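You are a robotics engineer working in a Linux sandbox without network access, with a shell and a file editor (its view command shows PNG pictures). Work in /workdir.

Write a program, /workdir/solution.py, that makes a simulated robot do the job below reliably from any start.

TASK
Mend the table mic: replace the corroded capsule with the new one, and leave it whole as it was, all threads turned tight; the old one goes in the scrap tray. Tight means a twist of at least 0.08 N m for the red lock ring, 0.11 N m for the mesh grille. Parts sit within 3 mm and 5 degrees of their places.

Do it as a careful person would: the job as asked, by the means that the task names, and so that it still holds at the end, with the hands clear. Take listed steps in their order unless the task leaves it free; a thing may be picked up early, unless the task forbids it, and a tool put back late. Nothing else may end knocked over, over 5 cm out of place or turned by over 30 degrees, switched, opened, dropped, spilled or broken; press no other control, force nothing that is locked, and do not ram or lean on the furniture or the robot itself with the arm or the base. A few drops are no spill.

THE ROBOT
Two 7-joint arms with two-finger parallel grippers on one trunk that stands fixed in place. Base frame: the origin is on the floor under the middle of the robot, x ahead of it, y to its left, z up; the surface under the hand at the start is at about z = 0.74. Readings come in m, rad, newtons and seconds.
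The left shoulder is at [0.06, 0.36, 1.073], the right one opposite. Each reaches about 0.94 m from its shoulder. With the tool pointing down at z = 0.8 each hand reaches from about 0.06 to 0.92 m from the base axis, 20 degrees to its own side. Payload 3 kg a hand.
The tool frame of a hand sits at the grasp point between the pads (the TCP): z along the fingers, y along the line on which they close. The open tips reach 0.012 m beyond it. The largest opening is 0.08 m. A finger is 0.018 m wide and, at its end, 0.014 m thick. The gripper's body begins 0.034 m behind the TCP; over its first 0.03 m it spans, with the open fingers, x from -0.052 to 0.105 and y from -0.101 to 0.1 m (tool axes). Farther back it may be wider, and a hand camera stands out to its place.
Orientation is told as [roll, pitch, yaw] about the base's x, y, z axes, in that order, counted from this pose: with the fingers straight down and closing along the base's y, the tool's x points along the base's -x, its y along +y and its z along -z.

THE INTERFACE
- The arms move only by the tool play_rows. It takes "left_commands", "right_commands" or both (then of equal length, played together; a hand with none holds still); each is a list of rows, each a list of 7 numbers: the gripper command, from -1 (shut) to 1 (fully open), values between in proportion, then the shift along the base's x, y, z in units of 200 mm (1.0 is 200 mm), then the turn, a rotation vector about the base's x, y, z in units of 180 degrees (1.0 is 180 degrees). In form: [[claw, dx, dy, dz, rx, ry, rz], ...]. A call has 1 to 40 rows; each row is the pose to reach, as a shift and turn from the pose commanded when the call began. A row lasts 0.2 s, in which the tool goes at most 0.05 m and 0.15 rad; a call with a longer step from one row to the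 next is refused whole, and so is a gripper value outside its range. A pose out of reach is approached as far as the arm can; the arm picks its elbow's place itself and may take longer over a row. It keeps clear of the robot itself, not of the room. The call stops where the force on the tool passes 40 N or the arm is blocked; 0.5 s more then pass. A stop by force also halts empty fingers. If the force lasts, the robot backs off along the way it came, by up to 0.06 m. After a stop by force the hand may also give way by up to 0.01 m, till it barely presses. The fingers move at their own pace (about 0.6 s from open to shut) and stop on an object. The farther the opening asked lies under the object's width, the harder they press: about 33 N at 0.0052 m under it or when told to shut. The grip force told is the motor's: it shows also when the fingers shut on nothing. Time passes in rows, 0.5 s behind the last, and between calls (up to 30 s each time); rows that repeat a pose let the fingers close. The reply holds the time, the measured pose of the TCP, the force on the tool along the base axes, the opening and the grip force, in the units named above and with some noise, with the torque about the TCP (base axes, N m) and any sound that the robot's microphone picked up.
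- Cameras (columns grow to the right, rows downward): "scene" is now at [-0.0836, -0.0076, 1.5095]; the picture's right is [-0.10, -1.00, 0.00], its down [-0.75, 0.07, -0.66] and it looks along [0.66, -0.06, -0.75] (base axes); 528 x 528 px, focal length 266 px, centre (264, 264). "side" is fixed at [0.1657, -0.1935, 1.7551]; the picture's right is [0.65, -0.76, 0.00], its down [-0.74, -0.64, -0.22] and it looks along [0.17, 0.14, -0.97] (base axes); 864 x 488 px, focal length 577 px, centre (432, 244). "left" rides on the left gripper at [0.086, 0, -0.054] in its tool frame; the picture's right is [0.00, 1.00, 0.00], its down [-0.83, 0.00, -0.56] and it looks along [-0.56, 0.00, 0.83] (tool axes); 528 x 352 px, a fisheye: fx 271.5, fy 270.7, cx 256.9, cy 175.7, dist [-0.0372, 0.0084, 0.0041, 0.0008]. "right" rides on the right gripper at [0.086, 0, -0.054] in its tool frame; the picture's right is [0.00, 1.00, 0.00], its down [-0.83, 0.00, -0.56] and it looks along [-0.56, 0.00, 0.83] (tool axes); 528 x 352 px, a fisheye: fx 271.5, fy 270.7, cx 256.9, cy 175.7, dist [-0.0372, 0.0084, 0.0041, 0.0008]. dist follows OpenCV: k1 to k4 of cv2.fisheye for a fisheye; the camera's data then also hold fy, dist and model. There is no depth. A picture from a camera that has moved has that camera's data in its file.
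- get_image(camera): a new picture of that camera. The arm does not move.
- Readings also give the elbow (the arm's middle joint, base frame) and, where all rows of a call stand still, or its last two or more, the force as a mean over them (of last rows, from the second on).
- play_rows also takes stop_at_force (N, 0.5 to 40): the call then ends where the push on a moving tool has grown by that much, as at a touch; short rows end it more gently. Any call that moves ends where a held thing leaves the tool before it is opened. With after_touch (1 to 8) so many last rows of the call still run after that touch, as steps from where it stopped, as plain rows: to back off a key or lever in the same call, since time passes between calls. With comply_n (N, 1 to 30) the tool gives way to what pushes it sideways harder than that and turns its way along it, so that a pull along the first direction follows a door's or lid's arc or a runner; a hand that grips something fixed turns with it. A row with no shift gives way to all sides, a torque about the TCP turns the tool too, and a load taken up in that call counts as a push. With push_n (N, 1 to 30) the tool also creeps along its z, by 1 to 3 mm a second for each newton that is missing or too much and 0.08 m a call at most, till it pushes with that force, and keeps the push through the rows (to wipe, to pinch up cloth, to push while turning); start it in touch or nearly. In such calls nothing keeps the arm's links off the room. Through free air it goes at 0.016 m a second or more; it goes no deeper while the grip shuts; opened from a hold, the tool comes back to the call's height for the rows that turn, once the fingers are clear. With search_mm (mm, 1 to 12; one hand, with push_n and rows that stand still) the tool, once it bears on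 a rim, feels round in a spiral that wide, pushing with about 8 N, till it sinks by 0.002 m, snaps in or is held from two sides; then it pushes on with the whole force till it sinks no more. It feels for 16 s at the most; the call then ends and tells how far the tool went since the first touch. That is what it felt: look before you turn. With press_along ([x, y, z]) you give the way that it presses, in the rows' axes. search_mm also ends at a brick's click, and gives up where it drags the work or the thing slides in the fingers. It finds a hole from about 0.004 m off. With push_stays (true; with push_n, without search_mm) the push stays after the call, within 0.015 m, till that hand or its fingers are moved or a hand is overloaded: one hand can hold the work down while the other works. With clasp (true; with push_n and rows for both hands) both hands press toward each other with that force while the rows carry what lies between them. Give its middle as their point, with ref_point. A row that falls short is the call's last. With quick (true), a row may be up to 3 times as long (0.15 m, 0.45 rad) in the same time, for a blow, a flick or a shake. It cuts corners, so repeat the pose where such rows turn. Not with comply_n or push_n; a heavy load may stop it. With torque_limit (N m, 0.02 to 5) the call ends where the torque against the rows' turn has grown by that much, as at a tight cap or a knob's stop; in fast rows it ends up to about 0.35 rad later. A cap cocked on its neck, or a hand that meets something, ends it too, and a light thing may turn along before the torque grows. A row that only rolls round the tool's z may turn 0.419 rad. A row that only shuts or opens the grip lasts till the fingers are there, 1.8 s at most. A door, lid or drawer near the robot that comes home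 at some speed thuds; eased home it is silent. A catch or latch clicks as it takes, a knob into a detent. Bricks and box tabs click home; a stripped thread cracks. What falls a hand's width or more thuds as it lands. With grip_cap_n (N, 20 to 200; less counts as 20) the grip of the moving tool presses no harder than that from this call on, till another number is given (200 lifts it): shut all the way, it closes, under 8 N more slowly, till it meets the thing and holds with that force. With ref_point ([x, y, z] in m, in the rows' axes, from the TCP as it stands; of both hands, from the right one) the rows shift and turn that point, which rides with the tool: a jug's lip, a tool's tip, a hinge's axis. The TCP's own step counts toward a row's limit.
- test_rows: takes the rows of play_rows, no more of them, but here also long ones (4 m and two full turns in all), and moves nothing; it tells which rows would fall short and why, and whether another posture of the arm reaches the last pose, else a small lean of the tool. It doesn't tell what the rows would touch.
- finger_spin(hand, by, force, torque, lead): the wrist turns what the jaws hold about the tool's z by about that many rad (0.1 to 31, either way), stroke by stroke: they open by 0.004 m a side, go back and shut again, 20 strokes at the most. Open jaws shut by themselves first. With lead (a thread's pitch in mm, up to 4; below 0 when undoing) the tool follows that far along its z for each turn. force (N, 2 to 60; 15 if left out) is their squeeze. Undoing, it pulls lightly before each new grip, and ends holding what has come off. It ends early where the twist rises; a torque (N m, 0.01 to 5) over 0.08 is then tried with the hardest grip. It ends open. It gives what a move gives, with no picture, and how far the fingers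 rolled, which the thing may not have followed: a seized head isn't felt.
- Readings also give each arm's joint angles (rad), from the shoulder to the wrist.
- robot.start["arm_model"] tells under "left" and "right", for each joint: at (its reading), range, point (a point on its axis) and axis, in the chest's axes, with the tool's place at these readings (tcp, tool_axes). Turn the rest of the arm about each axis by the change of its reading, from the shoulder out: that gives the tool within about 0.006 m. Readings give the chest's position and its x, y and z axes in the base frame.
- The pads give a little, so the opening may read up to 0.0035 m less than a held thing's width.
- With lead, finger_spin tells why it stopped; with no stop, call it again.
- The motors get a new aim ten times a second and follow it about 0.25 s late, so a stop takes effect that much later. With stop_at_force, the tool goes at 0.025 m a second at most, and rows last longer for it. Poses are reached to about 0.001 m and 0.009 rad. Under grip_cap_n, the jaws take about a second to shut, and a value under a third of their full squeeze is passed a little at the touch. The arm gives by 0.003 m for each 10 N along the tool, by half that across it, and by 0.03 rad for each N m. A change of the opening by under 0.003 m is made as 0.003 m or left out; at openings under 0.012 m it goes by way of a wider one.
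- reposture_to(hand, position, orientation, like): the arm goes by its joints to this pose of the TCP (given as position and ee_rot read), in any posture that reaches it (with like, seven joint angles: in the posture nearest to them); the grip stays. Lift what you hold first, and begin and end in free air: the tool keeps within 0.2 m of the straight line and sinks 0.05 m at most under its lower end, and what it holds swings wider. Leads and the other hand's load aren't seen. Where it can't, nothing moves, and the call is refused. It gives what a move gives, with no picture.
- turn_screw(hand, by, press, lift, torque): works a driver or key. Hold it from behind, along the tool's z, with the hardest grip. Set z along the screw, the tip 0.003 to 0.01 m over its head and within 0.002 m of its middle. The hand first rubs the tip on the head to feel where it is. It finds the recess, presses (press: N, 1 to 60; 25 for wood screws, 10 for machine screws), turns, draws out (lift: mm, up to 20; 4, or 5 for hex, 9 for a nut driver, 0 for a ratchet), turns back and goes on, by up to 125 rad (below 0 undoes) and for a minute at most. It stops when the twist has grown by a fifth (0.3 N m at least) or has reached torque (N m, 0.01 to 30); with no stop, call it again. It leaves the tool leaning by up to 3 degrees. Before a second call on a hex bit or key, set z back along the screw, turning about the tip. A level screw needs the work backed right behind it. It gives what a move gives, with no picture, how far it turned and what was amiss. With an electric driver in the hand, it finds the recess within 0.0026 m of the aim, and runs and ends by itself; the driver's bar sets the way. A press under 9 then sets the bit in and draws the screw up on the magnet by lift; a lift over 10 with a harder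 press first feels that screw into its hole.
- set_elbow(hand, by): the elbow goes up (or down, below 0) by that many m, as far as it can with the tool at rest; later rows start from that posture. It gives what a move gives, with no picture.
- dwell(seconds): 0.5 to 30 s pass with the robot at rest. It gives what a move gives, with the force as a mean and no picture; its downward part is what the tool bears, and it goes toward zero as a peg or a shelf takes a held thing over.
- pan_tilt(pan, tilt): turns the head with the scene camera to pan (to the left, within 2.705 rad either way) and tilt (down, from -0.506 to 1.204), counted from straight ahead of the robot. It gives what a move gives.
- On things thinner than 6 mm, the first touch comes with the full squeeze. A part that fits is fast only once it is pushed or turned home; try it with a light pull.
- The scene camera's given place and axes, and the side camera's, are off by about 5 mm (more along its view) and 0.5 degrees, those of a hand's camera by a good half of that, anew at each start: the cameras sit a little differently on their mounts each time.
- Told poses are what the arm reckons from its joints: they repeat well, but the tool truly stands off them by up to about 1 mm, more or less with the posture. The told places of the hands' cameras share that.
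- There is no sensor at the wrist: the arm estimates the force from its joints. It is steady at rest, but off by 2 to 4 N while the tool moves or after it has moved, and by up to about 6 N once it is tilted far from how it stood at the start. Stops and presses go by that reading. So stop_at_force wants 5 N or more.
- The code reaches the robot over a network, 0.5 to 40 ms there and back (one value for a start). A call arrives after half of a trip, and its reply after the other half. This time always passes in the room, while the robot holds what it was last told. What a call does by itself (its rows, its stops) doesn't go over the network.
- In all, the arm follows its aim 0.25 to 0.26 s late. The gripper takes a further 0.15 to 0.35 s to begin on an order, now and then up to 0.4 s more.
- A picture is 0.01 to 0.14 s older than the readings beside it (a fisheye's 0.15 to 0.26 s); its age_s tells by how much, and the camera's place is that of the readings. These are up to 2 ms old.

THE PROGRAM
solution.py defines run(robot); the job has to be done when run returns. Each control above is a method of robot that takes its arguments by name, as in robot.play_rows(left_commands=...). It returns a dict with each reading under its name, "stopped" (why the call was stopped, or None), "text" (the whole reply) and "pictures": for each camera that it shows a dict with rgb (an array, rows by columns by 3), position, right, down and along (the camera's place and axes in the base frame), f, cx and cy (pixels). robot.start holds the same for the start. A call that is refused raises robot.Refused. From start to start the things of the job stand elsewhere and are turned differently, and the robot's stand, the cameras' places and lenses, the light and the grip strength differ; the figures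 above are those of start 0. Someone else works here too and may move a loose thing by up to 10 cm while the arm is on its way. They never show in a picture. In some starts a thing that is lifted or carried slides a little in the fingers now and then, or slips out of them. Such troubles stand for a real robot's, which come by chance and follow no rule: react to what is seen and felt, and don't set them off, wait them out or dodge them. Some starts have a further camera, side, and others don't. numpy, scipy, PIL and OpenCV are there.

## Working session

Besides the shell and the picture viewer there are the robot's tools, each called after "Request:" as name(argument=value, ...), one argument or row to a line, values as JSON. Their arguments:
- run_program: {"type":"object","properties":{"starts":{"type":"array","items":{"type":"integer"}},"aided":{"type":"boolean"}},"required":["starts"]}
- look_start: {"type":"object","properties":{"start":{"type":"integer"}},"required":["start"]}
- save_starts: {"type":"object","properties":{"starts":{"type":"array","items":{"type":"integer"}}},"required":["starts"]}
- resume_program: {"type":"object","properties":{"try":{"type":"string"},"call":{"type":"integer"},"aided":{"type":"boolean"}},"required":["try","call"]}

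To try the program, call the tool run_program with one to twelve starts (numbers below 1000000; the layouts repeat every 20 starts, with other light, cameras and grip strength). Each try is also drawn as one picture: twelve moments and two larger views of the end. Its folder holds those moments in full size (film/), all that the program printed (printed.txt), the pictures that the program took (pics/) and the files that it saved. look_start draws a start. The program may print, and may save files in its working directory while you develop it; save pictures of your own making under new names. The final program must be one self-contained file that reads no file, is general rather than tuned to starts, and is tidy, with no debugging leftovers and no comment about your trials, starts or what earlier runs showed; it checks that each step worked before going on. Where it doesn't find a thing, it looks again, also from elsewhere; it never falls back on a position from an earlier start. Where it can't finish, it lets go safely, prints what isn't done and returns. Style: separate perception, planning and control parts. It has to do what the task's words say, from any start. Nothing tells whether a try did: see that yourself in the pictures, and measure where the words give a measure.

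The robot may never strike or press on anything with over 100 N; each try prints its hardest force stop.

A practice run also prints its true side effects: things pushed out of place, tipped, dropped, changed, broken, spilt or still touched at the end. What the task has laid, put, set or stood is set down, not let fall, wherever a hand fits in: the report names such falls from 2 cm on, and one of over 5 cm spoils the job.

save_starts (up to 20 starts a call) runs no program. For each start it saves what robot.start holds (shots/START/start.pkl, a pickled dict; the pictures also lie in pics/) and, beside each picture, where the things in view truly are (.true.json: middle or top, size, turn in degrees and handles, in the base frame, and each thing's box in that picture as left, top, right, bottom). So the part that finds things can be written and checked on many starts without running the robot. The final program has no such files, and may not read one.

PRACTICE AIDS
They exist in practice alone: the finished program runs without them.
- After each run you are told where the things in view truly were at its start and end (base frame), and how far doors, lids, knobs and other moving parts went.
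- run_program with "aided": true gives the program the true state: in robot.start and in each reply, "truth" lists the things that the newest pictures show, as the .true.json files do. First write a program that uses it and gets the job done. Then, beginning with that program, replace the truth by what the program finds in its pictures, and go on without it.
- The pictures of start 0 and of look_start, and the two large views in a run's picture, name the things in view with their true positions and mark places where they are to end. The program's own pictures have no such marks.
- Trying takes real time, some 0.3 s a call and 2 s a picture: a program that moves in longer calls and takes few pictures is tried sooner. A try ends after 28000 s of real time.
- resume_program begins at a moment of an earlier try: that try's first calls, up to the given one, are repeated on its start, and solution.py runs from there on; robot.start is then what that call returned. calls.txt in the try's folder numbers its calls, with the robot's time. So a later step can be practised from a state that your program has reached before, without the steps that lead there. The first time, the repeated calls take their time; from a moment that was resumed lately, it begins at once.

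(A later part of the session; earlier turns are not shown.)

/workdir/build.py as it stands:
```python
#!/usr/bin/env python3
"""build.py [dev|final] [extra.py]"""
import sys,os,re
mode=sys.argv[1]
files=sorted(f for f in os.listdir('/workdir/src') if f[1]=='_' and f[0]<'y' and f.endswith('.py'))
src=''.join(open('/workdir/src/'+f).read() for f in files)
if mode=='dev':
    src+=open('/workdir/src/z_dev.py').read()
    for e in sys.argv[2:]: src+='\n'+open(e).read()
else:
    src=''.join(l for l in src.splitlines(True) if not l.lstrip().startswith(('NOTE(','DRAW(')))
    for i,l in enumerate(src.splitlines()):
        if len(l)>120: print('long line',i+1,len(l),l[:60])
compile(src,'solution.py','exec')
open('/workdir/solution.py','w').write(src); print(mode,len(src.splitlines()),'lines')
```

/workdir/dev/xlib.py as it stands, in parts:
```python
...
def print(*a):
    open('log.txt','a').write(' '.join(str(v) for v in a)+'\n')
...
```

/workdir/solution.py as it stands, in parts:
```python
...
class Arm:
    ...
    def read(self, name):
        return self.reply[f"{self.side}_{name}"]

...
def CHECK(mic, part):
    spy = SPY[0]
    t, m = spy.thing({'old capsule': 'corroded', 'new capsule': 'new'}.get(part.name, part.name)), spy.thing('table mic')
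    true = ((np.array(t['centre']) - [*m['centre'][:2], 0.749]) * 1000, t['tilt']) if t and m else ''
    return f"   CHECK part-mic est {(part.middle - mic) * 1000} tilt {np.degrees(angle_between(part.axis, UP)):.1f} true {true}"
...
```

Request:
run_program(
  starts=[252,253,254,255,256,257,258,259,260,261,262,263],
  aided=true,
)

```text
start 252: the program ran to its end; ended at 665 s after 397 calls; force stops 0; side effects: none; picture: runs/039_start252/film.png
truly, at the start (base frame, m): new capsule middle [0.555, -0.191, 0.76], turned 144.0 degrees; mesh grille middle [0.47, -0.045, 0.868], turned -90.0 degrees; scrap tray top [0.625, 0.285, 0.753], turned -90.0 degrees; scrap tray middle [0.625, 0.285, 0.76], turned -90.0 degrees; blue project board middle [0.53, 0.075, 0.75], turned -90.0 degrees; microphone leaflet middle [0.825, 0.075, 0.873], turned -90.0 degrees; table mic middle [0.47, -0.045, 0.8], turned -90.0 degrees
truly, at the end (base frame, m): new capsule middle [0.468, -0.041, 0.86], turned -41.0 degrees; mesh grille middle [0.468, -0.041, 0.868], turned -46.0 degrees; corroded capsule middle [0.623, 0.283, 0.771], turned -86.0 degrees; scrap tray top [0.625, 0.285, 0.753], turned -90.0 degrees
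The ring is tight at 0.43 N m.
The grille is tight at 0.39 N m.
The mic is mended.

start 253: the program ran to its end; ended at 680 s after 417 calls; force stops 1, the hardest at 40 N; side effects: none; picture: runs/039_start253/film.png
truly, at the start (base frame, m): new capsule middle [0.454, -0.144, 0.76], turned -109.0 degrees; mesh grille middle [0.32, 0.005, 0.868], turned -90.0 degrees; scrap tray top [0.475, 0.335, 0.753], turned -90.0 degrees; microphone leaflet middle [0.675, 0.125, 0.873], turned -90.0 degrees; scrap tray middle [0.475, 0.335, 0.76], turned -90.0 degrees; blue project board middle [0.38, 0.125, 0.75], turned -90.0 degrees; table mic middle [0.32, 0.005, 0.8], turned -90.0 degrees; cooler swing button middle [0.677, -0.519, 0.76], slid to -0.0 (shut 0.0, open 0.001)
truly, at the end (base frame, m): new capsule middle [0.319, 0.005, 0.86], turned 50.0 degrees; mesh grille middle [0.319, 0.005, 0.868], turned -37.0 degrees; corroded capsule middle [0.472, 0.337, 0.771], turned -90.0 degrees; scrap tray top [0.475, 0.335, 0.753], turned -90.0 degrees; scrap tray middle [0.475, 0.335, 0.76], turned -90.0 degrees; cooler power button middle [0.589, -0.613, 0.76], slid to -0.0 (shut 0.0, open 0.001); cooler speed button middle [0.618, -0.582, 0.76], slid to -0.0 (shut 0.0, open 0.001); cooler cool button middle [0.648, -0.55, 0.76], slid to -0.0 (shut 0.0, open 0.001); cooler swing button middle [0.677, -0.519, 0.76], slid to -0.0 (shut 0.0, open 0.001); teal band t-shirt middle [0.628, 0.719, 0.776], its own corners (two of the hem, then the upper outer ends) [[0.623, 0.798, 0.745], [0.631, 0.726, 0.745], [0.529, 0.669, 0.745], [0.704, 0.773, 0.745]], the middle of its top edge [0.605, 0.635, 0.749], 21% lying open; shirt basket middle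 [0.618, 0.722, 0.785], turned 180.0 degrees
truly, parts that move: cooler swing button slides from 0 (shut) to 1 (open) mm: -0 at the start, -0 to -0 on the way, -0 at the end; cooler power button slides from 0 (shut) to 1 (open) mm: -0 at the start, -0 to -0 on the way, -0 at the end; cooler speed button slides from 0 (shut) to 1 (open) mm: -0 at the start, -0 to -0 on the way, -0 at the end; cooler cool button slides from 0 (shut) to 1 (open) mm: -0 at the start, -0 to -0 on the way, -0 at the end; seventh cooler louvre turns from 0 (shut) to 35 (open) degrees: 0 at the start, 0 to 0 on the way, 0 at the end; sixth cooler louvre turns from 0 (shut) to 35 (open) degrees: 0 at the start, 0 to 0 on the way, 0 at the end
Setback: the fingers did not close on the ring
The ring is tight at 0.38 N m.
The grille is tight at 0.51 N m.
The mic is mended.

start 254: the program ran to its end; ended at 687 s after 406 calls; force stops 0; side effects: none; picture: runs/039_start254/film.png
truly, at the start (base frame, m): new capsule middle [0.495, -0.368, 0.751], turned -154.0 degrees; mesh grille middle [0.32, -0.145, 0.868], turned -90.0 degrees; scrap tray top [0.475, 0.185, 0.753], turned -90.0 degrees; microphone leaflet middle [0.675, -0.025, 0.873], turned -90.0 degrees; scrap tray middle [0.475, 0.185, 0.76], turned -90.0 degrees; blue project board middle [0.38, -0.025, 0.75], turned -90.0 degrees; cooler swing button middle [0.677, -0.669, 0.76], slid to -0.0 (shut 0.0, open 0.001); cooler cool button middle [0.648, -0.7, 0.76], slid to -0.0 (shut 0.0, open 0.001); table mic middle [0.32, -0.145, 0.8], turned -90.0 degrees; cooler speed button middle [0.618, -0.732, 0.76], slid to -0.0 (shut 0.0, open 0.001); cooler power button middle [0.589, -0.763, 0.76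], slid to -0.0 (shut 0.0, open 0.001)
truly, at the end (base frame, m): new capsule middle [0.321, -0.145, 0.86], turned -41.0 degrees; mesh grille middle [0.321, -0.145, 0.868], turned -26.0 degrees; corroded capsule middle [0.474, 0.187, 0.771], turned -89.0 degrees; scrap tray top [0.475, 0.185, 0.753], turned -90.0 degrees; teal band t-shirt middle [0.628, 0.569, 0.776], its own corners (two of the hem, then the upper outer ends) [[0.623, 0.648, 0.745], [0.631, 0.576, 0.745], [0.529, 0.519, 0.745], [0.704, 0.623, 0.745]], the middle of its top edge [0.604, 0.485, 0.749], 21% lying open; shirt basket middle [0.618, 0.572, 0.785], turned 180.0 degrees; cooler cool button middle [0.648, -0.7, 0.76], slid to -0.0 (shut 0.0, open 0.001); cooler speed button middle [0.618, -0.732, 0.76], slid to -0.0 (shut 0.0, open 0.001); cooler swing button middle [0.677, -0.669, 0.76], slid to -0.0 (shut 0.0, open 0.001)
truly, parts that move: cooler swing button slides from 0 (shut) to 1 (open) mm: -0 at the start, -0 to -0 on the way, -0 at the end; cooler cool button slides from 0 (shut) to 1 (open) mm: -0 at the start, -0 to -0 on the way, -0 at the end; cooler speed button slides from 0 (shut) to 1 (open) mm: -0 at the start, -0 to -0 on the way, -0 at the end; cooler power button slides from 0 (shut) to 1 (open) mm: -0 at the start, -0 to -0 on the way, -0 at the end; seventh cooler louvre turns from 0 (shut) to 35 (open) degrees: 0 at the start, 0 to 0 on the way, 0 at the end; sixth cooler louvre turns from 0 (shut) to 35 (open) degrees: 0 at the start, 0 to 0 on the way, 0 at the end; fifth cooler louvre turns from 0 (shut) to 35 (open) degrees: 0 at the start, 0 to 0 on the way, 0 at the end; fourth cooler louvre turns from 0 (shut) to 35 (open) degrees: 0 at the start, 0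 to 0 on the way, 0 at the end
The ring is tight at 0.42 N m.
The grille is tight at 0.43 N m.
The mic is mended.

start 255: the program ran to its end; ended at 693 s after 408 calls; force stops 0; side effects: none; picture: runs/039_start255/film.png
truly, at the start (base frame, m): new capsule middle [0.482, -0.12, 0.76], turned 161.0 degrees; mesh grille middle [0.32, -0.045, 0.868], turned -90.0 degrees; scrap tray top [0.475, 0.285, 0.753], turned -90.0 degrees; microphone leaflet middle [0.675, 0.075, 0.873], turned -90.0 degrees; scrap tray middle [0.475, 0.285, 0.76], turned -90.0 degrees
truly, at the end (base frame, m): new capsule middle [0.32, -0.045, 0.86], turned -63.0 degrees; mesh grille middle [0.32, -0.045, 0.868], turned -19.0 degrees; corroded capsule middle [0.475, 0.29, 0.771], turned -90.0 degrees; scrap tray top [0.475, 0.285, 0.753], turned -90.0 degrees; cooler power button middle [0.589, -0.663, 0.76], slid to -0.0 (shut 0.0, open 0.001); cooler speed button middle [0.618, -0.632, 0.76], slid to -0.0 (shut 0.0, open 0.001); teal band t-shirt middle [0.628, 0.669, 0.776], its own corners (two of the hem, then the upper outer ends) [[0.623, 0.748, 0.745], [0.631, 0.676, 0.745], [0.529, 0.619, 0.745], [0.704, 0.723, 0.745]], the middle of its top edge [0.605, 0.585, 0.749], 21% lying open; scrap tray middle [0.475, 0.285, 0.76], turned -90.0 degrees; cooler cool button middle [0.648, -0.6, 0.76], slid to -0.0 (shut 0.0, open 0.001); shirt basket middle [0.618, 0.672, 0.785], turned 180.0 degrees; cooler swing button middle [0.677, -0.569, 0.76], slid to -0.0 (shut 0.0, open 0.001)
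truly, parts that move: cooler speed button slides from 0 (shut) to 1 (open) mm: -0 at the start, -0 to -0 on the way, -0 at the end; cooler cool button slides from 0 (shut) to 1 (open) mm: -0 at the start, -0 to -0 on the way, -0 at the end; cooler swing button slides from 0 (shut) to 1 (open) mm: -0 at the start, -0 to -0 on the way, -0 at the end; cooler power button slides from 0 (shut) to 1 (open) mm: -0 at the start, -0 to -0 on the way, -0 at the end
The ring is tight at 0.52 N m.
The grille is tight at 0.63 N m.
The mic is mended.

start 256: the program ran to its end; ended at 669 s after 397 calls; force stops 0; side effects: none; picture: runs/039_start256/film.png
truly, at the start (base frame, m): new capsule middle [0.476, -0.202, 0.76], turned 177.0 degrees; mesh grille middle [0.37, -0.095, 0.868], turned -90.0 degrees; scrap tray top [0.525, 0.235, 0.753], turned -90.0 degrees; table mic middle [0.37, -0.095, 0.8], turned -90.0 degrees; microphone leaflet middle [0.725, 0.025, 0.873], turned -90.0 degrees; scrap tray middle [0.525, 0.235, 0.76], turned -90.0 degrees; blue project board middle [0.43, 0.025, 0.75], turned -90.0 degrees
truly, at the end (base frame, m): new capsule middle [0.37, -0.094, 0.86], turned 35.0 degrees; mesh grille middle [0.37, -0.094, 0.868], turned -31.0 degrees; corroded capsule middle [0.529, 0.231, 0.771], turned -87.0 degrees; scrap tray top [0.525, 0.235, 0.753], turned -90.0 degrees; teal band t-shirt middle [0.678, 0.619, 0.776], its own corners (two of the hem, then the upper outer ends) [[0.673, 0.698, 0.745], [0.681, 0.626, 0.745], [0.579, 0.569, 0.745], [0.754, 0.673, 0.745]], the middle of its top edge [0.654, 0.535, 0.749], 21% lying open; shirt basket middle [0.668, 0.622, 0.785], turned 180.0 degrees; scrap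 tray middle [0.525, 0.235, 0.76], turned -90.0 degrees; cooler power button middle [0.639, -0.713, 0.76], slid to -0.0 (shut 0.0, open 0.001); cooler speed button middle [0.668, -0.682, 0.76], slid to -0.0 (shut 0.0, open 0.001)
truly, parts that move: cooler power button slides from 0 (shut) to 1 (open) mm: -0 at the start, -0 to -0 on the way, -0 at the end; cooler speed button slides from 0 (shut) to 1 (open) mm: -0 at the start, -0 to -0 on the way, -0 at the end
The ring is tight at 0.42 N m.
The grille is tight at 0.49 N m.
The mic is mended.

start 257: the program ran to its end; ended at 707 s after 423 calls; force stops 0; side effects: none; picture: runs/039_start257/film.png
truly, at the start (base frame, m): new capsule middle [0.534, -0.183, 0.76], turned -90.0 degrees; mesh grille middle [0.37, -0.095, 0.868], turned -90.0 degrees; scrap tray top [0.525, 0.235, 0.753], turned -90.0 degrees; microphone leaflet middle [0.725, 0.025, 0.873], turned -90.0 degrees; table mic middle [0.37, -0.095, 0.8], turned -90.0 degrees; scrap tray middle [0.525, 0.235, 0.76], turned -90.0 degrees; blue project board middle [0.43, 0.025, 0.75], turned -90.0 degrees
truly, at the end (base frame, m): new capsule middle [0.371, -0.094, 0.86], turned -56.0 degrees; mesh grille middle [0.371, -0.094, 0.868], turned -33.0 degrees; corroded capsule middle [0.532, 0.235, 0.771], turned -90.0 degrees; scrap tray top [0.525, 0.235, 0.753], turned -90.0 degrees; teal band t-shirt middle [0.678, 0.619, 0.776], its own corners (two of the hem, then the upper outer ends) [[0.673, 0.698, 0.745], [0.681, 0.626, 0.745], [0.579, 0.569, 0.745], [0.754, 0.673, 0.745]], the middle of its top edge [0.654, 0.535, 0.749], 21% lying open; shirt basket middle [0.668, 0.622, 0.785], turned 180.0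 degrees; cooler power button middle [0.639, -0.713, 0.76], slid to -0.0 (shut 0.0, open 0.001); scrap tray middle [0.525, 0.235, 0.76], turned -90.0 degrees; cooler speed button middle [0.668, -0.682, 0.76], slid to -0.0 (shut 0.0, open 0.001)
truly, parts that move: cooler power button slides from 0 (shut) to 1 (open) mm: -0 at the start, -0 to -0 on the way, -0 at the end; cooler speed button slides from 0 (shut) to 1 (open) mm: -0 at the start, -0 to -0 on the way, -0 at the end
Setback: the new capsule had to be moved for a better grip
The ring is tight at 0.39 N m.
The grille is tight at 0.33 N m.
The mic is mended.

start 258: the program ran to its end; ended at 671 s after 390 calls; force stops 0; side effects: none; picture: runs/039_start258/film.png
truly, at the start (base frame, m): new capsule middle [0.413, -0.186, 0.76], turned -12.0 degrees; mesh grille middle [0.32, -0.045, 0.868], turned -90.0 degrees; scrap tray top [0.475, 0.285, 0.753], turned -90.0 degrees; microphone leaflet middle [0.675, 0.075, 0.873], turned -90.0 degrees; scrap tray middle [0.475, 0.285, 0.76], turned -90.0 degrees; blue project board middle [0.38, 0.075, 0.75], turned -90.0 degrees; cooler swing button middle [0.677, -0.569, 0.76], slid to -0.0 (shut 0.0, open 0.001); cooler cool button middle [0.648, -0.6, 0.76], slid to -0.0 (shut 0.0, open 0.001)
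truly, at the end (base frame, m): new capsule middle [0.321, -0.044, 0.86], turned -37.0 degrees; mesh grille middle [0.321, -0.044, 0.868], turned -29.0 degrees; corroded capsule middle [0.472, 0.282, 0.771], turned -89.0 degrees; scrap tray top [0.475, 0.285, 0.753], turned -90.0 degrees; cooler power button middle [0.589, -0.663, 0.76], slid to -0.0 (shut 0.0, open 0.001); cooler speed button middle [0.618, -0.632, 0.76], slid to -0.0 (shut 0.0, open 0.001); teal band t-shirt middle [0.628, 0.669, 0.776], its own corners (two of the hem, then the upper outer ends) [[0.623, 0.748, 0.745], [0.631, 0.676, 0.745], [0.529, 0.619, 0.745], [0.704, 0.723, 0.745]], the middle of its top edge [0.605, 0.585, 0.749], 21% lying open; scrap tray middle [0.475, 0.285, 0.76], turned -90.0 degrees; shirt basket middle [0.618, 0.672, 0.785], turned 180.0 degrees; cooler cool button middle [0.648, -0.6, 0.76], slid to -0.0 (shut 0.0, open 0.001); cooler swing button middle [0.677, -0.569, 0.76], slid to -0.0 (shut 0.0, open 0.001)
truly, parts that move: cooler swing button slides from 0 (shut) to 1 (open) mm: -0 at the start, -0 to -0 on the way, -0 at the end; cooler cool button slides from 0 (shut) to 1 (open) mm: -0 at the start, -0 to -0 on the way, -0 at the end; cooler power button slides from 0 (shut) to 1 (open) mm: -0 at the start, -0 to -0 on the way, -0 at the end; cooler speed button slides from 0 (shut) to 1 (open) mm: -0 at the start, -0 to -0 on the way, -0 at the end; seventh cooler louvre turns from 0 (shut) to 35 (open) degrees: 0 at the start, 0 to 0 on the way, 0 at the end
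The ring is tight at 0.32 N m.
The grille is tight at 0.50 N m.
The mic is mended.

start 259: the program ran to its end; ended at 673 s after 402 calls; force stops 0; side effects: none; picture: runs/039_start259/film.png
truly, at the start (base frame, m): new capsule middle [0.483, -0.136, 0.76], turned -142.0 degrees; mesh grille middle [0.37, 0.005, 0.868], turned -90.0 degrees; scrap tray top [0.525, 0.335, 0.753], turned -90.0 degrees; scrap tray middle [0.525, 0.335, 0.76], turned -90.0 degrees; microphone leaflet middle [0.725, 0.125, 0.873], turned -90.0 degrees
truly, at the end (base frame, m): new capsule middle [0.371, 0.004, 0.86], turned 33.0 degrees; mesh grille middle [0.371, 0.004, 0.868], turned -53.0 degrees; corroded capsule middle [0.525, 0.332, 0.771], turned -89.0 degrees; scrap tray top [0.525, 0.334, 0.753], turned -90.0 degrees; scrap tray middle [0.525, 0.334, 0.76], turned -90.0 degrees; cooler power button middle [0.639, -0.613, 0.76], slid to -0.0 (shut 0.0, open 0.001); cooler speed button middle [0.668, -0.582, 0.76], slid to -0.0 (shut 0.0, open 0.001); cooler cool button middle [0.698, -0.55, 0.76], slid to -0.0 (shut 0.0, open 0.001)
truly, parts that move: cooler power button slides from 0 (shut) to 1 (open) mm: -0 at the start, -0 to -0 on the way, -0 at the end; cooler speed button slides from 0 (shut) to 1 (open) mm: -0 at the start, -0 to -0 on the way, -0 at the end; cooler cool button slides from 0 (shut) to 1 (open) mm: -0 at the start, -0 to -0 on the way, -0 at the end; seventh cooler louvre turns from 0 (shut) to 35 (open) degrees: 0 at the start, 0 to 0 on the way, 0 at the end
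The ring is tight at 0.37 N m.
The grille is tight at 0.54 N m.
The mic is mended.

start 260: the program ran to its end; ended at 720 s after 429 calls; force stops 0; side effects: none; picture: runs/039_start260/film.png
truly, at the start (base frame, m): new capsule middle [0.346, -0.232, 0.76], turned 147.0 degrees; mesh grille middle [0.32, -0.145, 0.868], turned -90.0 degrees; scrap tray top [0.475, 0.185, 0.753], turned -90.0 degrees; microphone leaflet middle [0.675, -0.025, 0.873], turned -90.0 degrees; scrap tray middle [0.475, 0.185, 0.76], turned -90.0 degrees; blue project board middle [0.38, -0.025, 0.75], turned -90.0 degrees; table mic middle [0.32, -0.145, 0.8], turned -90.0 degrees
truly, at the end (base frame, m): new capsule middle [0.323, -0.146, 0.86], turned 21.0 degrees; mesh grille middle [0.323, -0.146, 0.868], turned -26.0 degrees; corroded capsule middle [0.473, 0.186, 0.771], turned -88.0 degrees; scrap tray top [0.475, 0.185, 0.753], turned -90.0 degrees; teal band t-shirt middle [0.627, 0.569, 0.776], its own corners (two of the hem, then the upper outer ends) [[0.623, 0.648, 0.745], [0.631, 0.576, 0.745], [0.529, 0.52, 0.745], [0.704, 0.624, 0.745]], the middle of its top edge [0.604, 0.485, 0.749], 21% lying open; shirt basket middle [0.618, 0.572, 0.785], turned 180.0 degrees; cooler cool button middle [0.648, -0.7, 0.76], slid to -0.0 (shut 0.0, open 0.001); cooler speed button middle [0.618, -0.731, 0.76], slid to -0.0 (shut 0.0, open 0.001); cooler swing button middle [0.677, -0.669, 0.76], slid to -0.0 (shut 0.0, open 0.001)
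truly, parts that move: cooler cool button slides from 0 (shut) to 1 (open) mm: -0 at the start, -0 to -0 on the way, -0 at the end; cooler speed button slides from 0 (shut) to 1 (open) mm: -0 at the start, -0 to -0 on the way, -0 at the end; cooler swing button slides from 0 (shut) to 1 (open) mm: -0 at the start, -0 to -0 on the way, -0 at the end
Setback: the new capsule had to be moved for a better grip
The ring is tight at 0.34 N m.
The grille is tight at 0.39 N m.
The mic is mended.

start 261: the program ran to its end; ended at 804 s after 485 calls; force stops 0; side effects: none; picture: runs/039_start261/film.png
truly, at the start (base frame, m): new capsule middle [0.601, -0.247, 0.751], turned -68.0 degrees; mesh grille middle [0.42, -0.045, 0.868], turned -90.0 degrees; scrap tray top [0.575, 0.285, 0.753], turned -90.0 degrees; scrap tray middle [0.575, 0.285, 0.76], turned -90.0 degrees; blue project board middle [0.48, 0.075, 0.75], turned -90.0 degrees; microphone leaflet middle [0.775, 0.075, 0.873], turned -90.0 degrees; table mic middle [0.42, -0.045, 0.8], turned -90.0 degrees
truly, at the end (base frame, m): new capsule middle [0.422, -0.047, 0.86], turned -71.0 degrees; mesh grille middle [0.422, -0.047, 0.868], turned -46.0 degrees; corroded capsule middle [0.577, 0.288, 0.771], turned -87.0 degrees; scrap tray top [0.575, 0.285, 0.753], turned -90.0 degrees; scrap tray middle [0.575, 0.285, 0.76], turned -90.0 degrees
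truly, parts that move: cooler swing button slides from 0 (shut) to 1 (open) mm: -0 at the start, -0 to -0 on the way, -0 at the end; cooler cool button slides from 0 (shut) to 1 (open) mm: -0 at the start, -0 to -0 on the way, -0 at the end; cooler speed button slides from 0 (shut) to 1 (open) mm: -0 at the start, -0 to -0 on the way, -0 at the end; seventh cooler louvre turns from 0 (shut) to 35 (open) degrees: 0 at the start, 0 to 0 on the way, 0 at the end; sixth cooler louvre turns from 0 (shut) to 35 (open) degrees: 0 at the start, 0 to 0 on the way, 0 at the end; cooler power button slides from 0 (shut) to 1 (open) mm: -0 at the start, -0 to -0 on the way, -0 at the end; fifth cooler louvre turns from 0 (shut) to 35 (open) degrees: 0 at the start, 0 to 0 on the way, 0 at the end
Setback: the new capsule had to be moved for a better grip
Setback: the new capsule slipped out of the fingers
The ring is tight at 0.66 N m.
Setback: the grille slipped out of the fingers
The grille is tight at 0.63 N m.
The mic is mended.

start 262: the program ran to its end; ended at 771 s after 460 calls; force stops 0; side effects: none; picture: runs/039_start262/film.png
truly, at the start (base frame, m): new capsule middle [0.414, -0.297, 0.76], turned 146.0 degrees; mesh grille middle [0.32, -0.145, 0.868], turned -90.0 degrees; scrap tray top [0.475, 0.185, 0.753], turned -90.0 degrees; microphone leaflet middle [0.675, -0.025, 0.873], turned -90.0 degrees; scrap tray middle [0.475, 0.185, 0.76], turned -90.0 degrees; blue project board middle [0.38, -0.025, 0.75], turned -90.0 degrees; cooler swing button middle [0.677, -0.669, 0.76], slid to -0.0 (shut 0.0, open 0.001); cooler cool button middle [0.648, -0.7, 0.76], slid to -0.0 (shut 0.0, open 0.001); table mic middle [0.32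, -0.145, 0.8], turned -90.0 degrees; cooler speed button middle [0.618, -0.732, 0.76], slid to -0.0 (shut 0.0, open 0.001); cooler power button middle [0.589, -0.763, 0.76], slid to -0.0 (shut 0.0, open 0.001)
truly, at the end (base frame, m): new capsule middle [0.32, -0.147, 0.86], turned -52.0 degrees; mesh grille middle [0.32, -0.147, 0.868], turned -26.0 degrees; corroded capsule middle [0.477, 0.182, 0.771], turned -90.0 degrees; scrap tray top [0.475, 0.184, 0.753], turned -90.0 degrees; teal band t-shirt middle [0.628, 0.569, 0.776], its own corners (two of the hem, then the upper outer ends) [[0.623, 0.648, 0.745], [0.631, 0.576, 0.745], [0.529, 0.519, 0.745], [0.704, 0.623, 0.745]], the middle of its top edge [0.604, 0.485, 0.749], 21% lying open; shirt basket middle [0.618, 0.572, 0.785], turned 180.0 degrees; cooler cool button middle [0.648, -0.7, 0.76], slid to -0.0 (shut 0.0, open 0.001); cooler speed button middle [0.618, -0.732, 0.76], slid to -0.0 (shut 0.0, open 0.001); cooler swing button middle [0.677, -0.669, 0.76], slid to -0.0 (shut 0.0, open 0.001)
truly, parts that move: cooler swing button slides from 0 (shut) to 1 (open) mm: -0 at the start, -0 to -0 on the way, -0 at the end; cooler cool button slides from 0 (shut) to 1 (open) mm: -0 at the start, -0 to -0 on the way, -0 at the end; cooler speed button slides from 0 (shut) to 1 (open) mm: -0 at the start, -0 to -0 on the way, -0 at the end; cooler power button slides from 0 (shut) to 1 (open) mm: -0 at the start, -0 to -0 on the way, -0 at the end; seventh cooler louvre turns from 0 (shut) to 35 (open) degrees: 0 at the start, 0 to 0 on the way, 0 at the end
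Setback: the new capsule had to be moved for a better grip
Setback: the new capsule had to be moved for a better grip
The ring is tight at 0.35 N m.
The grille is tight at 0.34 N m.
The mic is mended.

start 263: the program ran to its end; ended at 713 s after 430 calls; force stops 1, the hardest at 40 N; side effects: none; picture: runs/039_start263/film.png
truly, at the start (base frame, m): new capsule middle [0.433, -0.1, 0.76], turned -59.0 degrees; mesh grille middle [0.32, 0.005, 0.868], turned -90.0 degrees; scrap tray top [0.475, 0.335, 0.753], turned -90.0 degrees; scrap tray middle [0.475, 0.335, 0.76], turned -90.0 degrees; microphone leaflet middle [0.675, 0.125, 0.873], turned -90.0 degrees; table mic middle [0.32, 0.005, 0.8], turned -90.0 degrees
truly, at the end (base frame, m): new capsule middle [0.328, 0.001, 0.86], turned -62.0 degrees; mesh grille middle [0.328, 0.001, 0.868], turned 2.0 degrees; corroded capsule middle [0.473, 0.33, 0.771], turned -81.0 degrees; scrap tray top [0.475, 0.335, 0.753], turned -90.0 degrees; scrap tray middle [0.475, 0.335, 0.76], turned -90.0 degrees; cooler power button middle [0.589, -0.613, 0.76], slid to -0.0 (shut 0.0, open 0.001); cooler speed button middle [0.618, -0.581, 0.76], slid to -0.0 (shut 0.0, open 0.001); cooler cool button middle [0.648, -0.55, 0.76], slid to -0.0 (shut 0.0, open 0.001); cooler swing button middle [0.677, -0.519, 0.76], slid to -0.0 (shut 0.0, open 0.001); teal band t-shirt middle [0.627, 0.719, 0.776], its own corners (two of the hem, then the upper outer ends) [[0.623, 0.798, 0.745], [0.631, 0.726, 0.745], [0.529, 0.67, 0.745], [0.704, 0.774, 0.745]], the middle of its top edge [0.604, 0.635, 0.749], 21% lying open; shirt basket middle [0.618, 0.722, 0.785], turned 180.0 degrees
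truly, parts that move: cooler cool button slides from 0 (shut) to 1 (open) mm: -0 at the start, -0 to -0 on the way, -0 at the end; cooler swing button slides from 0 (shut) to 1 (open) mm: -0 at the start, -0 to -0 on the way, -0 at the end; cooler power button slides from 0 (shut) to 1 (open) mm: -0 at the start, -0 to -0 on the way, -0 at the end; cooler speed button slides from 0 (shut) to 1 (open) mm: -0 at the start, -0 to -0 on the way, -0 at the end
Setback: the grille slipped out of the fingers
The ring is tight at 0.46 N m.
The grille is tight at 0.40 N m.
The mic is mended.
```

```bash
cd /workdir && for d in runs/039_start*; do echo -n "${d:14} "; grep "T table mic" $d/log.txt | awk '{printf "%s ", $8}'; echo -n "| "; done; echo; for s in 253 263; do echo == $s; grep -n -B4 -A2 "40 N\|passed 40\|force limit" runs/039_start$s/log.txt | cut -c1-250 | head -20; done; echo; grep -n -B14 -A3 "!!!!!" runs/039_start253/log.txt | cut -c1-200
```

```text
252 -90.0 -86.0 -89.0 -91.0 | 253 -90.0 -93.0 | 254 -90.0 -93.0 | 255 -90.0 -95.0 | 256 -90.0 -87.0 -89.0 | 257 -90.0 | 258 -90.0 | 259 -90.0 | 260 -90.0 -88.0 -91.0 | 261 -90.0 -87.0 -90.0 | 262 -90.0 -91.0 | 263 -90.0 -88.0 -92.0 -99.0 | 
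== 253
269-#195 327.1 l 1 [0.3194, 0.0057, 0.9252] [0.3, 0.3, 0.0] F [-1.15, -0.03, 0.14] Tz -0.08 w 0.0 g 24.4   
270-#196 328.2 l 3 [0.3189, 0.0054, 0.9019] [0.3, 0.3, 0.0] F [0.3, 1.3, 0.3] Tz 0.06 w 0.0 g 24.1   
271-#197 330.2 l 12 [0.3199, 0.0053, 0.8915] [0.3, 0.3, 0.0] F [-1.5, 0.3, 1.3] Tz -0.05 w 0.0 g 24.2 {'stop_at_force': 7.0} ["stopped in row 7 (left hand): the force on the tool changed by as much as was asked; the commanded pose now lies on the row
272-#198 331.1 l 9 [0.3199, 0.0051, 0.8915] [0.3, 0.3, 0.0] F [-1.2, 0.3, 0.5] Tz -0.01 w 0.0 g 23.5 {'stop_at_force': 7.0} ["stopped in row 2 (left hand): the force on the tool changed by as much as was asked; the commanded pose now lies on the row'
273:#199 332.8 l 16 [0.3199, 0.0048, 0.8903] [-0.2, 0.2, 0.1] F [-0.5, -1.0, -0.2] Tz -0.08 w 0.0007 g 0.8 {'stop_at_force': 25} ['heard: snap', 'stopped in row 7 (left hand): the force on the tool passed its limit at 40 N (the readings are from afte
274-#200 334.5 l 6 [0.3191, 0.0047, 0.92] [-0.2, 0.1, 0.1] F [-0.6, 0.1, -1.4] Tz -0.12 w 0.0 g 0.1   
275-===== put_on ['ring']
== 263
305-#213 362.5 l 1 [0.3227, 0.0008, 0.9256] [-0.1, 0.0, 0.0] F [-0.74, -1.66, 0.9] Tz -0.16 w 0.0 g 33.2   cpu 1.8
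306-#214 363.6 l 3 [0.3215, 0.0012, 0.902] [-0.1, 0.0, 0.0] F [-2.3, 0.5, 1.6] Tz 0.09 w 0.0 g 33.1   
307-#215 365.9 l 13 [0.3211, 0.0016, 0.8914] [-0.1, 0.0, 0.0] F [-1.1, -1.9, 3.0] Tz -0.02 w 0.0 g 33.3 {'stop_at_force': 7.0} ["stopped in row 9 (left hand): the force on the tool changed by as much as was asked; the commanded pose now lies on the r
308-#216 367.0 l 9 [0.3213, 0.0015, 0.8914] [0.0, 0.0, 0.0] F [-0.9, -0.9, 3.5] Tz -0.04 w 0.0 g 33.2 {'stop_at_force': 7.0} ["stopped in row 3 (left hand): the force on the tool changed by as much as was asked; the commanded pose now lies on the row
309:#217 369.1 l 16 [0.3214, 0.0007, 0.8903] [-0.1, 0.0, 0.2] F [-0.7, 1.3, 2.8] Tz -0.1 w 0.0099 g 0.0 {'stop_at_force': 25} ['heard: snap', 'stopped in row 8 (left hand): the force on the tool passed its limit at 40 N (the readings are from after t
310-#218 370.8 l 6 [0.3215, 0.001, 0.9196] [-0.1, 0.0, 0.1] F [-0.2, 0.6, 0.1] Tz -0.2 w 0.0 g 0.0   
311-===== put_on ['ring']

277-#203 340.2 l 1 [0.4187, 0.5094, 1.0929] [0.1, 0.0, 0.1] F [-0.42, -0.85, -0.9] Tz -0.18 w 0.0799 g 0.2   
278-#204 341.0 l 0 [0.42, 0.5104, 1.0931] [0.1, 0.1, 0.1] F [-0.2, -0.8, -0.3] Tz -0.1 w 0.0799 g 0.1 {'hand': 'left', 'position': [0.42014399999999996, 0.510076, 1.0929], 'orientation': [0.0, 0.0, 0.
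279-#206 344.1 l 12 [0.3857, 0.3665, 0.8184] [0.1, 11.7, -0.1] F [-0.57, 0.38, 0.02] Tz -0.08 w 0.0799 g 0.2   
280-#207 345.2 l 1 [0.3856, 0.3665, 0.8185] [0.1, 11.7, -0.1] F [-1.15, 0.35, 0.29] Tz -0.08 w 0.0479 g 0.0   
281-#208 pic x039 left 
282-      T new capsule [0.32, 0.005, 0.86] yaw 54.0 tilt 0
283-foam [(1.9, [0.0, 0.0, 1.0]), (1.9, [0.0, 0.0, 1.0])]
284-ring [(2.1, [0.0, 0.0, 1.0]), (2.1, [0.0, 0.0, 1.0])]
285-ring [(2.1, [0.0, 0.0, 1.0]), (2.1, [0.0, 0.0, 1.0])]
286-#209 test_rows every row is in reach cpu 1.1
287-#210 347.4 l 3 [0.3861, 0.3669, 0.8184] [0.1, 11.7, -0.1] F [-1.4, 0.91, 0.08] Tz -0.05 w 0.0479 g 0.0   
288-#211 350.1 l 11 [0.3742, 0.3676, 0.7642] [-0.3, 11.8, -0.1] F [-0.6, -0.4, 0.1] Tz -0.01 w 0.0479 g 0.0 {'stop_at_force': 7.0}  
289-#212 351.4 l 1 [0.3742, 0.3676, 0.7643] [-0.3, 11.8, -0.1] F [-0.57, -0.33, 0.04] Tz 0.01 w 0.0 g 23.7   
290-#213 352.7 l 1 [0.3742, 0.3676, 0.7643] [-0.3, 11.8, -0.1] F [-0.57, -0.33, 0.04] Tz 0.0 w 0.0475 g 0.1   
291:!!!!! the fingers did not close on the ring
292-#214 353.8 l 1 [0.3742, 0.3676, 0.7643] [-0.3, 11.8, -0.1] F [-0.56, -0.32, 0.03] Tz 0.0 w 0.0624 g 0.1   
293-#216 355.2 l 4 [0.3858, 0.3672, 0.8184] [-0.4, 11.8, -0.2] F [-1.2, -0.5, -2.7] Tz -0.16 w 0.0624 g 0.1   
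294-#218 358.5 l 14 [0.4188, 0.5096, 1.0929] [-0.3, 0.2, 0.2] F [0.41, -0.33, -0.79] Tz -0.05 w 0.0624 g 0.1   
```

View /workdir/runs/039_start263/film.png

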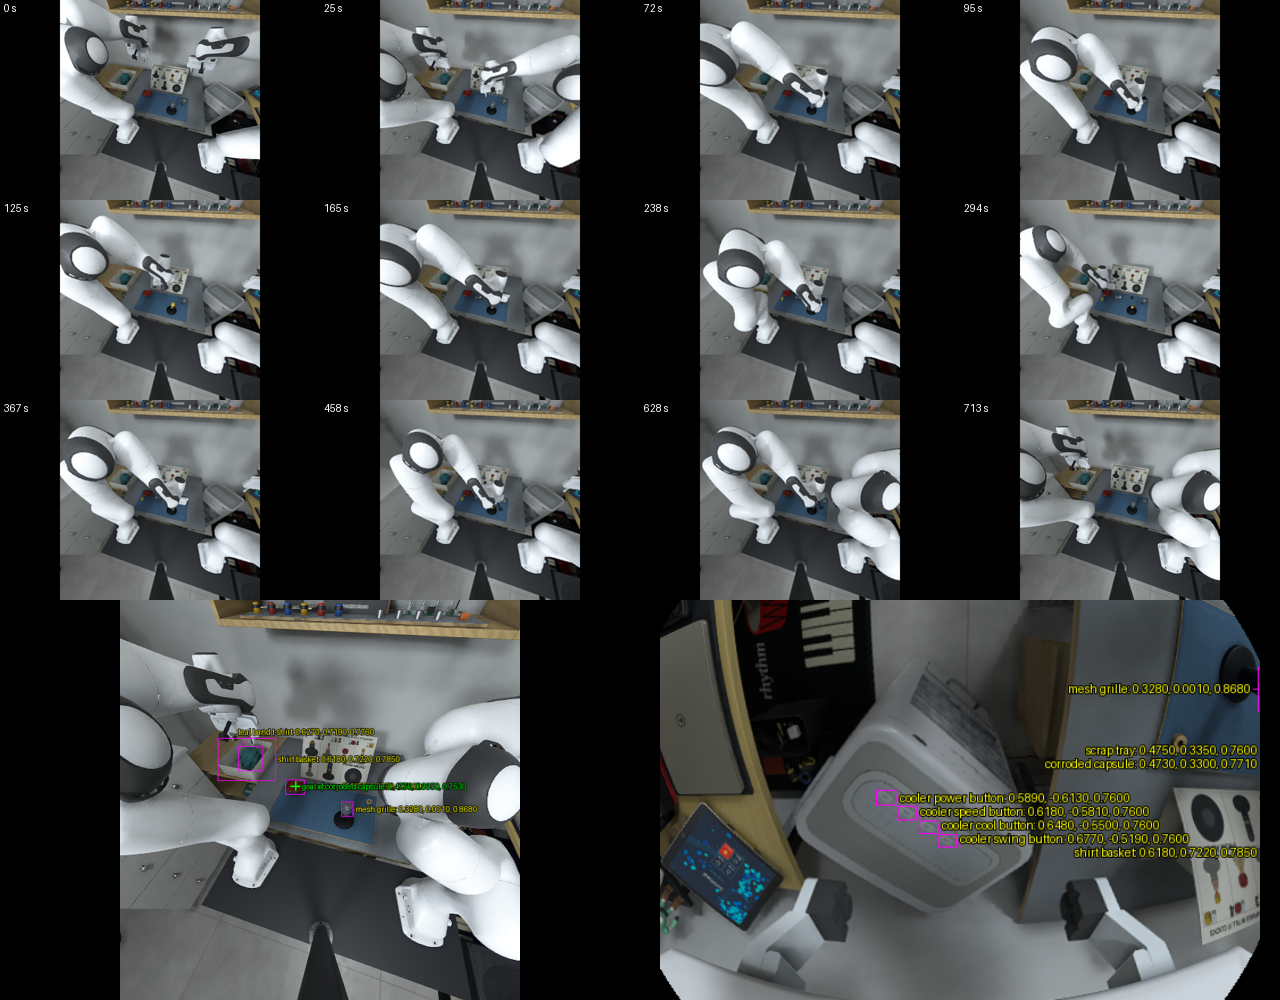

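```bash
cd /workdir && grep -n "T red lock" runs/039_start253/log.txt | cut -c1-100; python3 build.py final; python3 -m pyflakes solution.py 2>&1 | head; python3 - <<'E'
import ast,re
src=open('/workdir/solution.py').read(); t=ast.parse(src)
names=[n.name for n in ast.walk(t) if isinstance(n,(ast.FunctionDef,ast.ClassDef))]
for n in ast.walk(t):
    if isinstance(n,ast.Assign):
        for tg in n.targets:
            for e in ast.walk(tg):
                if isinstance(e,ast.Name) and e.id.isupper(): names.append(e.id)
                if isinstance(e,ast.Attribute): names.append(e.attr)
print('unused:',[n for n in set(names) if len(re.findall(r'\b'+n+r'\b',src))<2])
# unused locals / args
for f in ast.walk(t):
    if isinstance(f,ast.FunctionDef):
        st={e.id for e in ast.walk(f) if isinstance(e,ast.Name) and isinstance(e.ctx,ast.Store)}|{a.arg for a in f.args.args}
        ld={e.id for e in ast.walk(f) if isinstance(e,ast.Name) and isinstance(e.ctx,ast.Load)}
        u=st-ld-{'_','self'}
        if u: print(f.name,u)
print([w for w in ('NOTE','DRAW','CHECK(','truth','open(','pickle','start 0','trial') if w in src])
E
```

```text
89:      T red lock ring [0.32, 0.005, 0.852] yaw -90.0 tilt 0
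162:      T red lock ring [0.319, 0.005, 0.866] yaw -25.0 tilt 0
167:      T red lock ring [0.374, 0.368, 0.907] yaw -33.0 tilt 0
178:      T red lock ring [0.375, 0.367, 0.756] yaw -33.0 tilt 0
299:      T red lock ring [0.287, 0.358, 0.756] yaw -23.0 tilt 0
325:      T red lock ring [0.321, 0.004, 0.898] yaw -45.0 tilt 2
347:      T red lock ring [0.32, 0.005, 0.855] yaw -45.0 tilt 0
415:      T red lock ring [0.32, 0.005, 0.852] yaw -46.0 tilt 0
final 2109 lines
python3.13: No module named pyflakes
unused: []
[]
```

```bash
cd /workdir && cp solution.py dev/final_v1.py && md5sum solution.py
```

```text
cab616b5a3a1f2365479693aade038a5  solution.py
```

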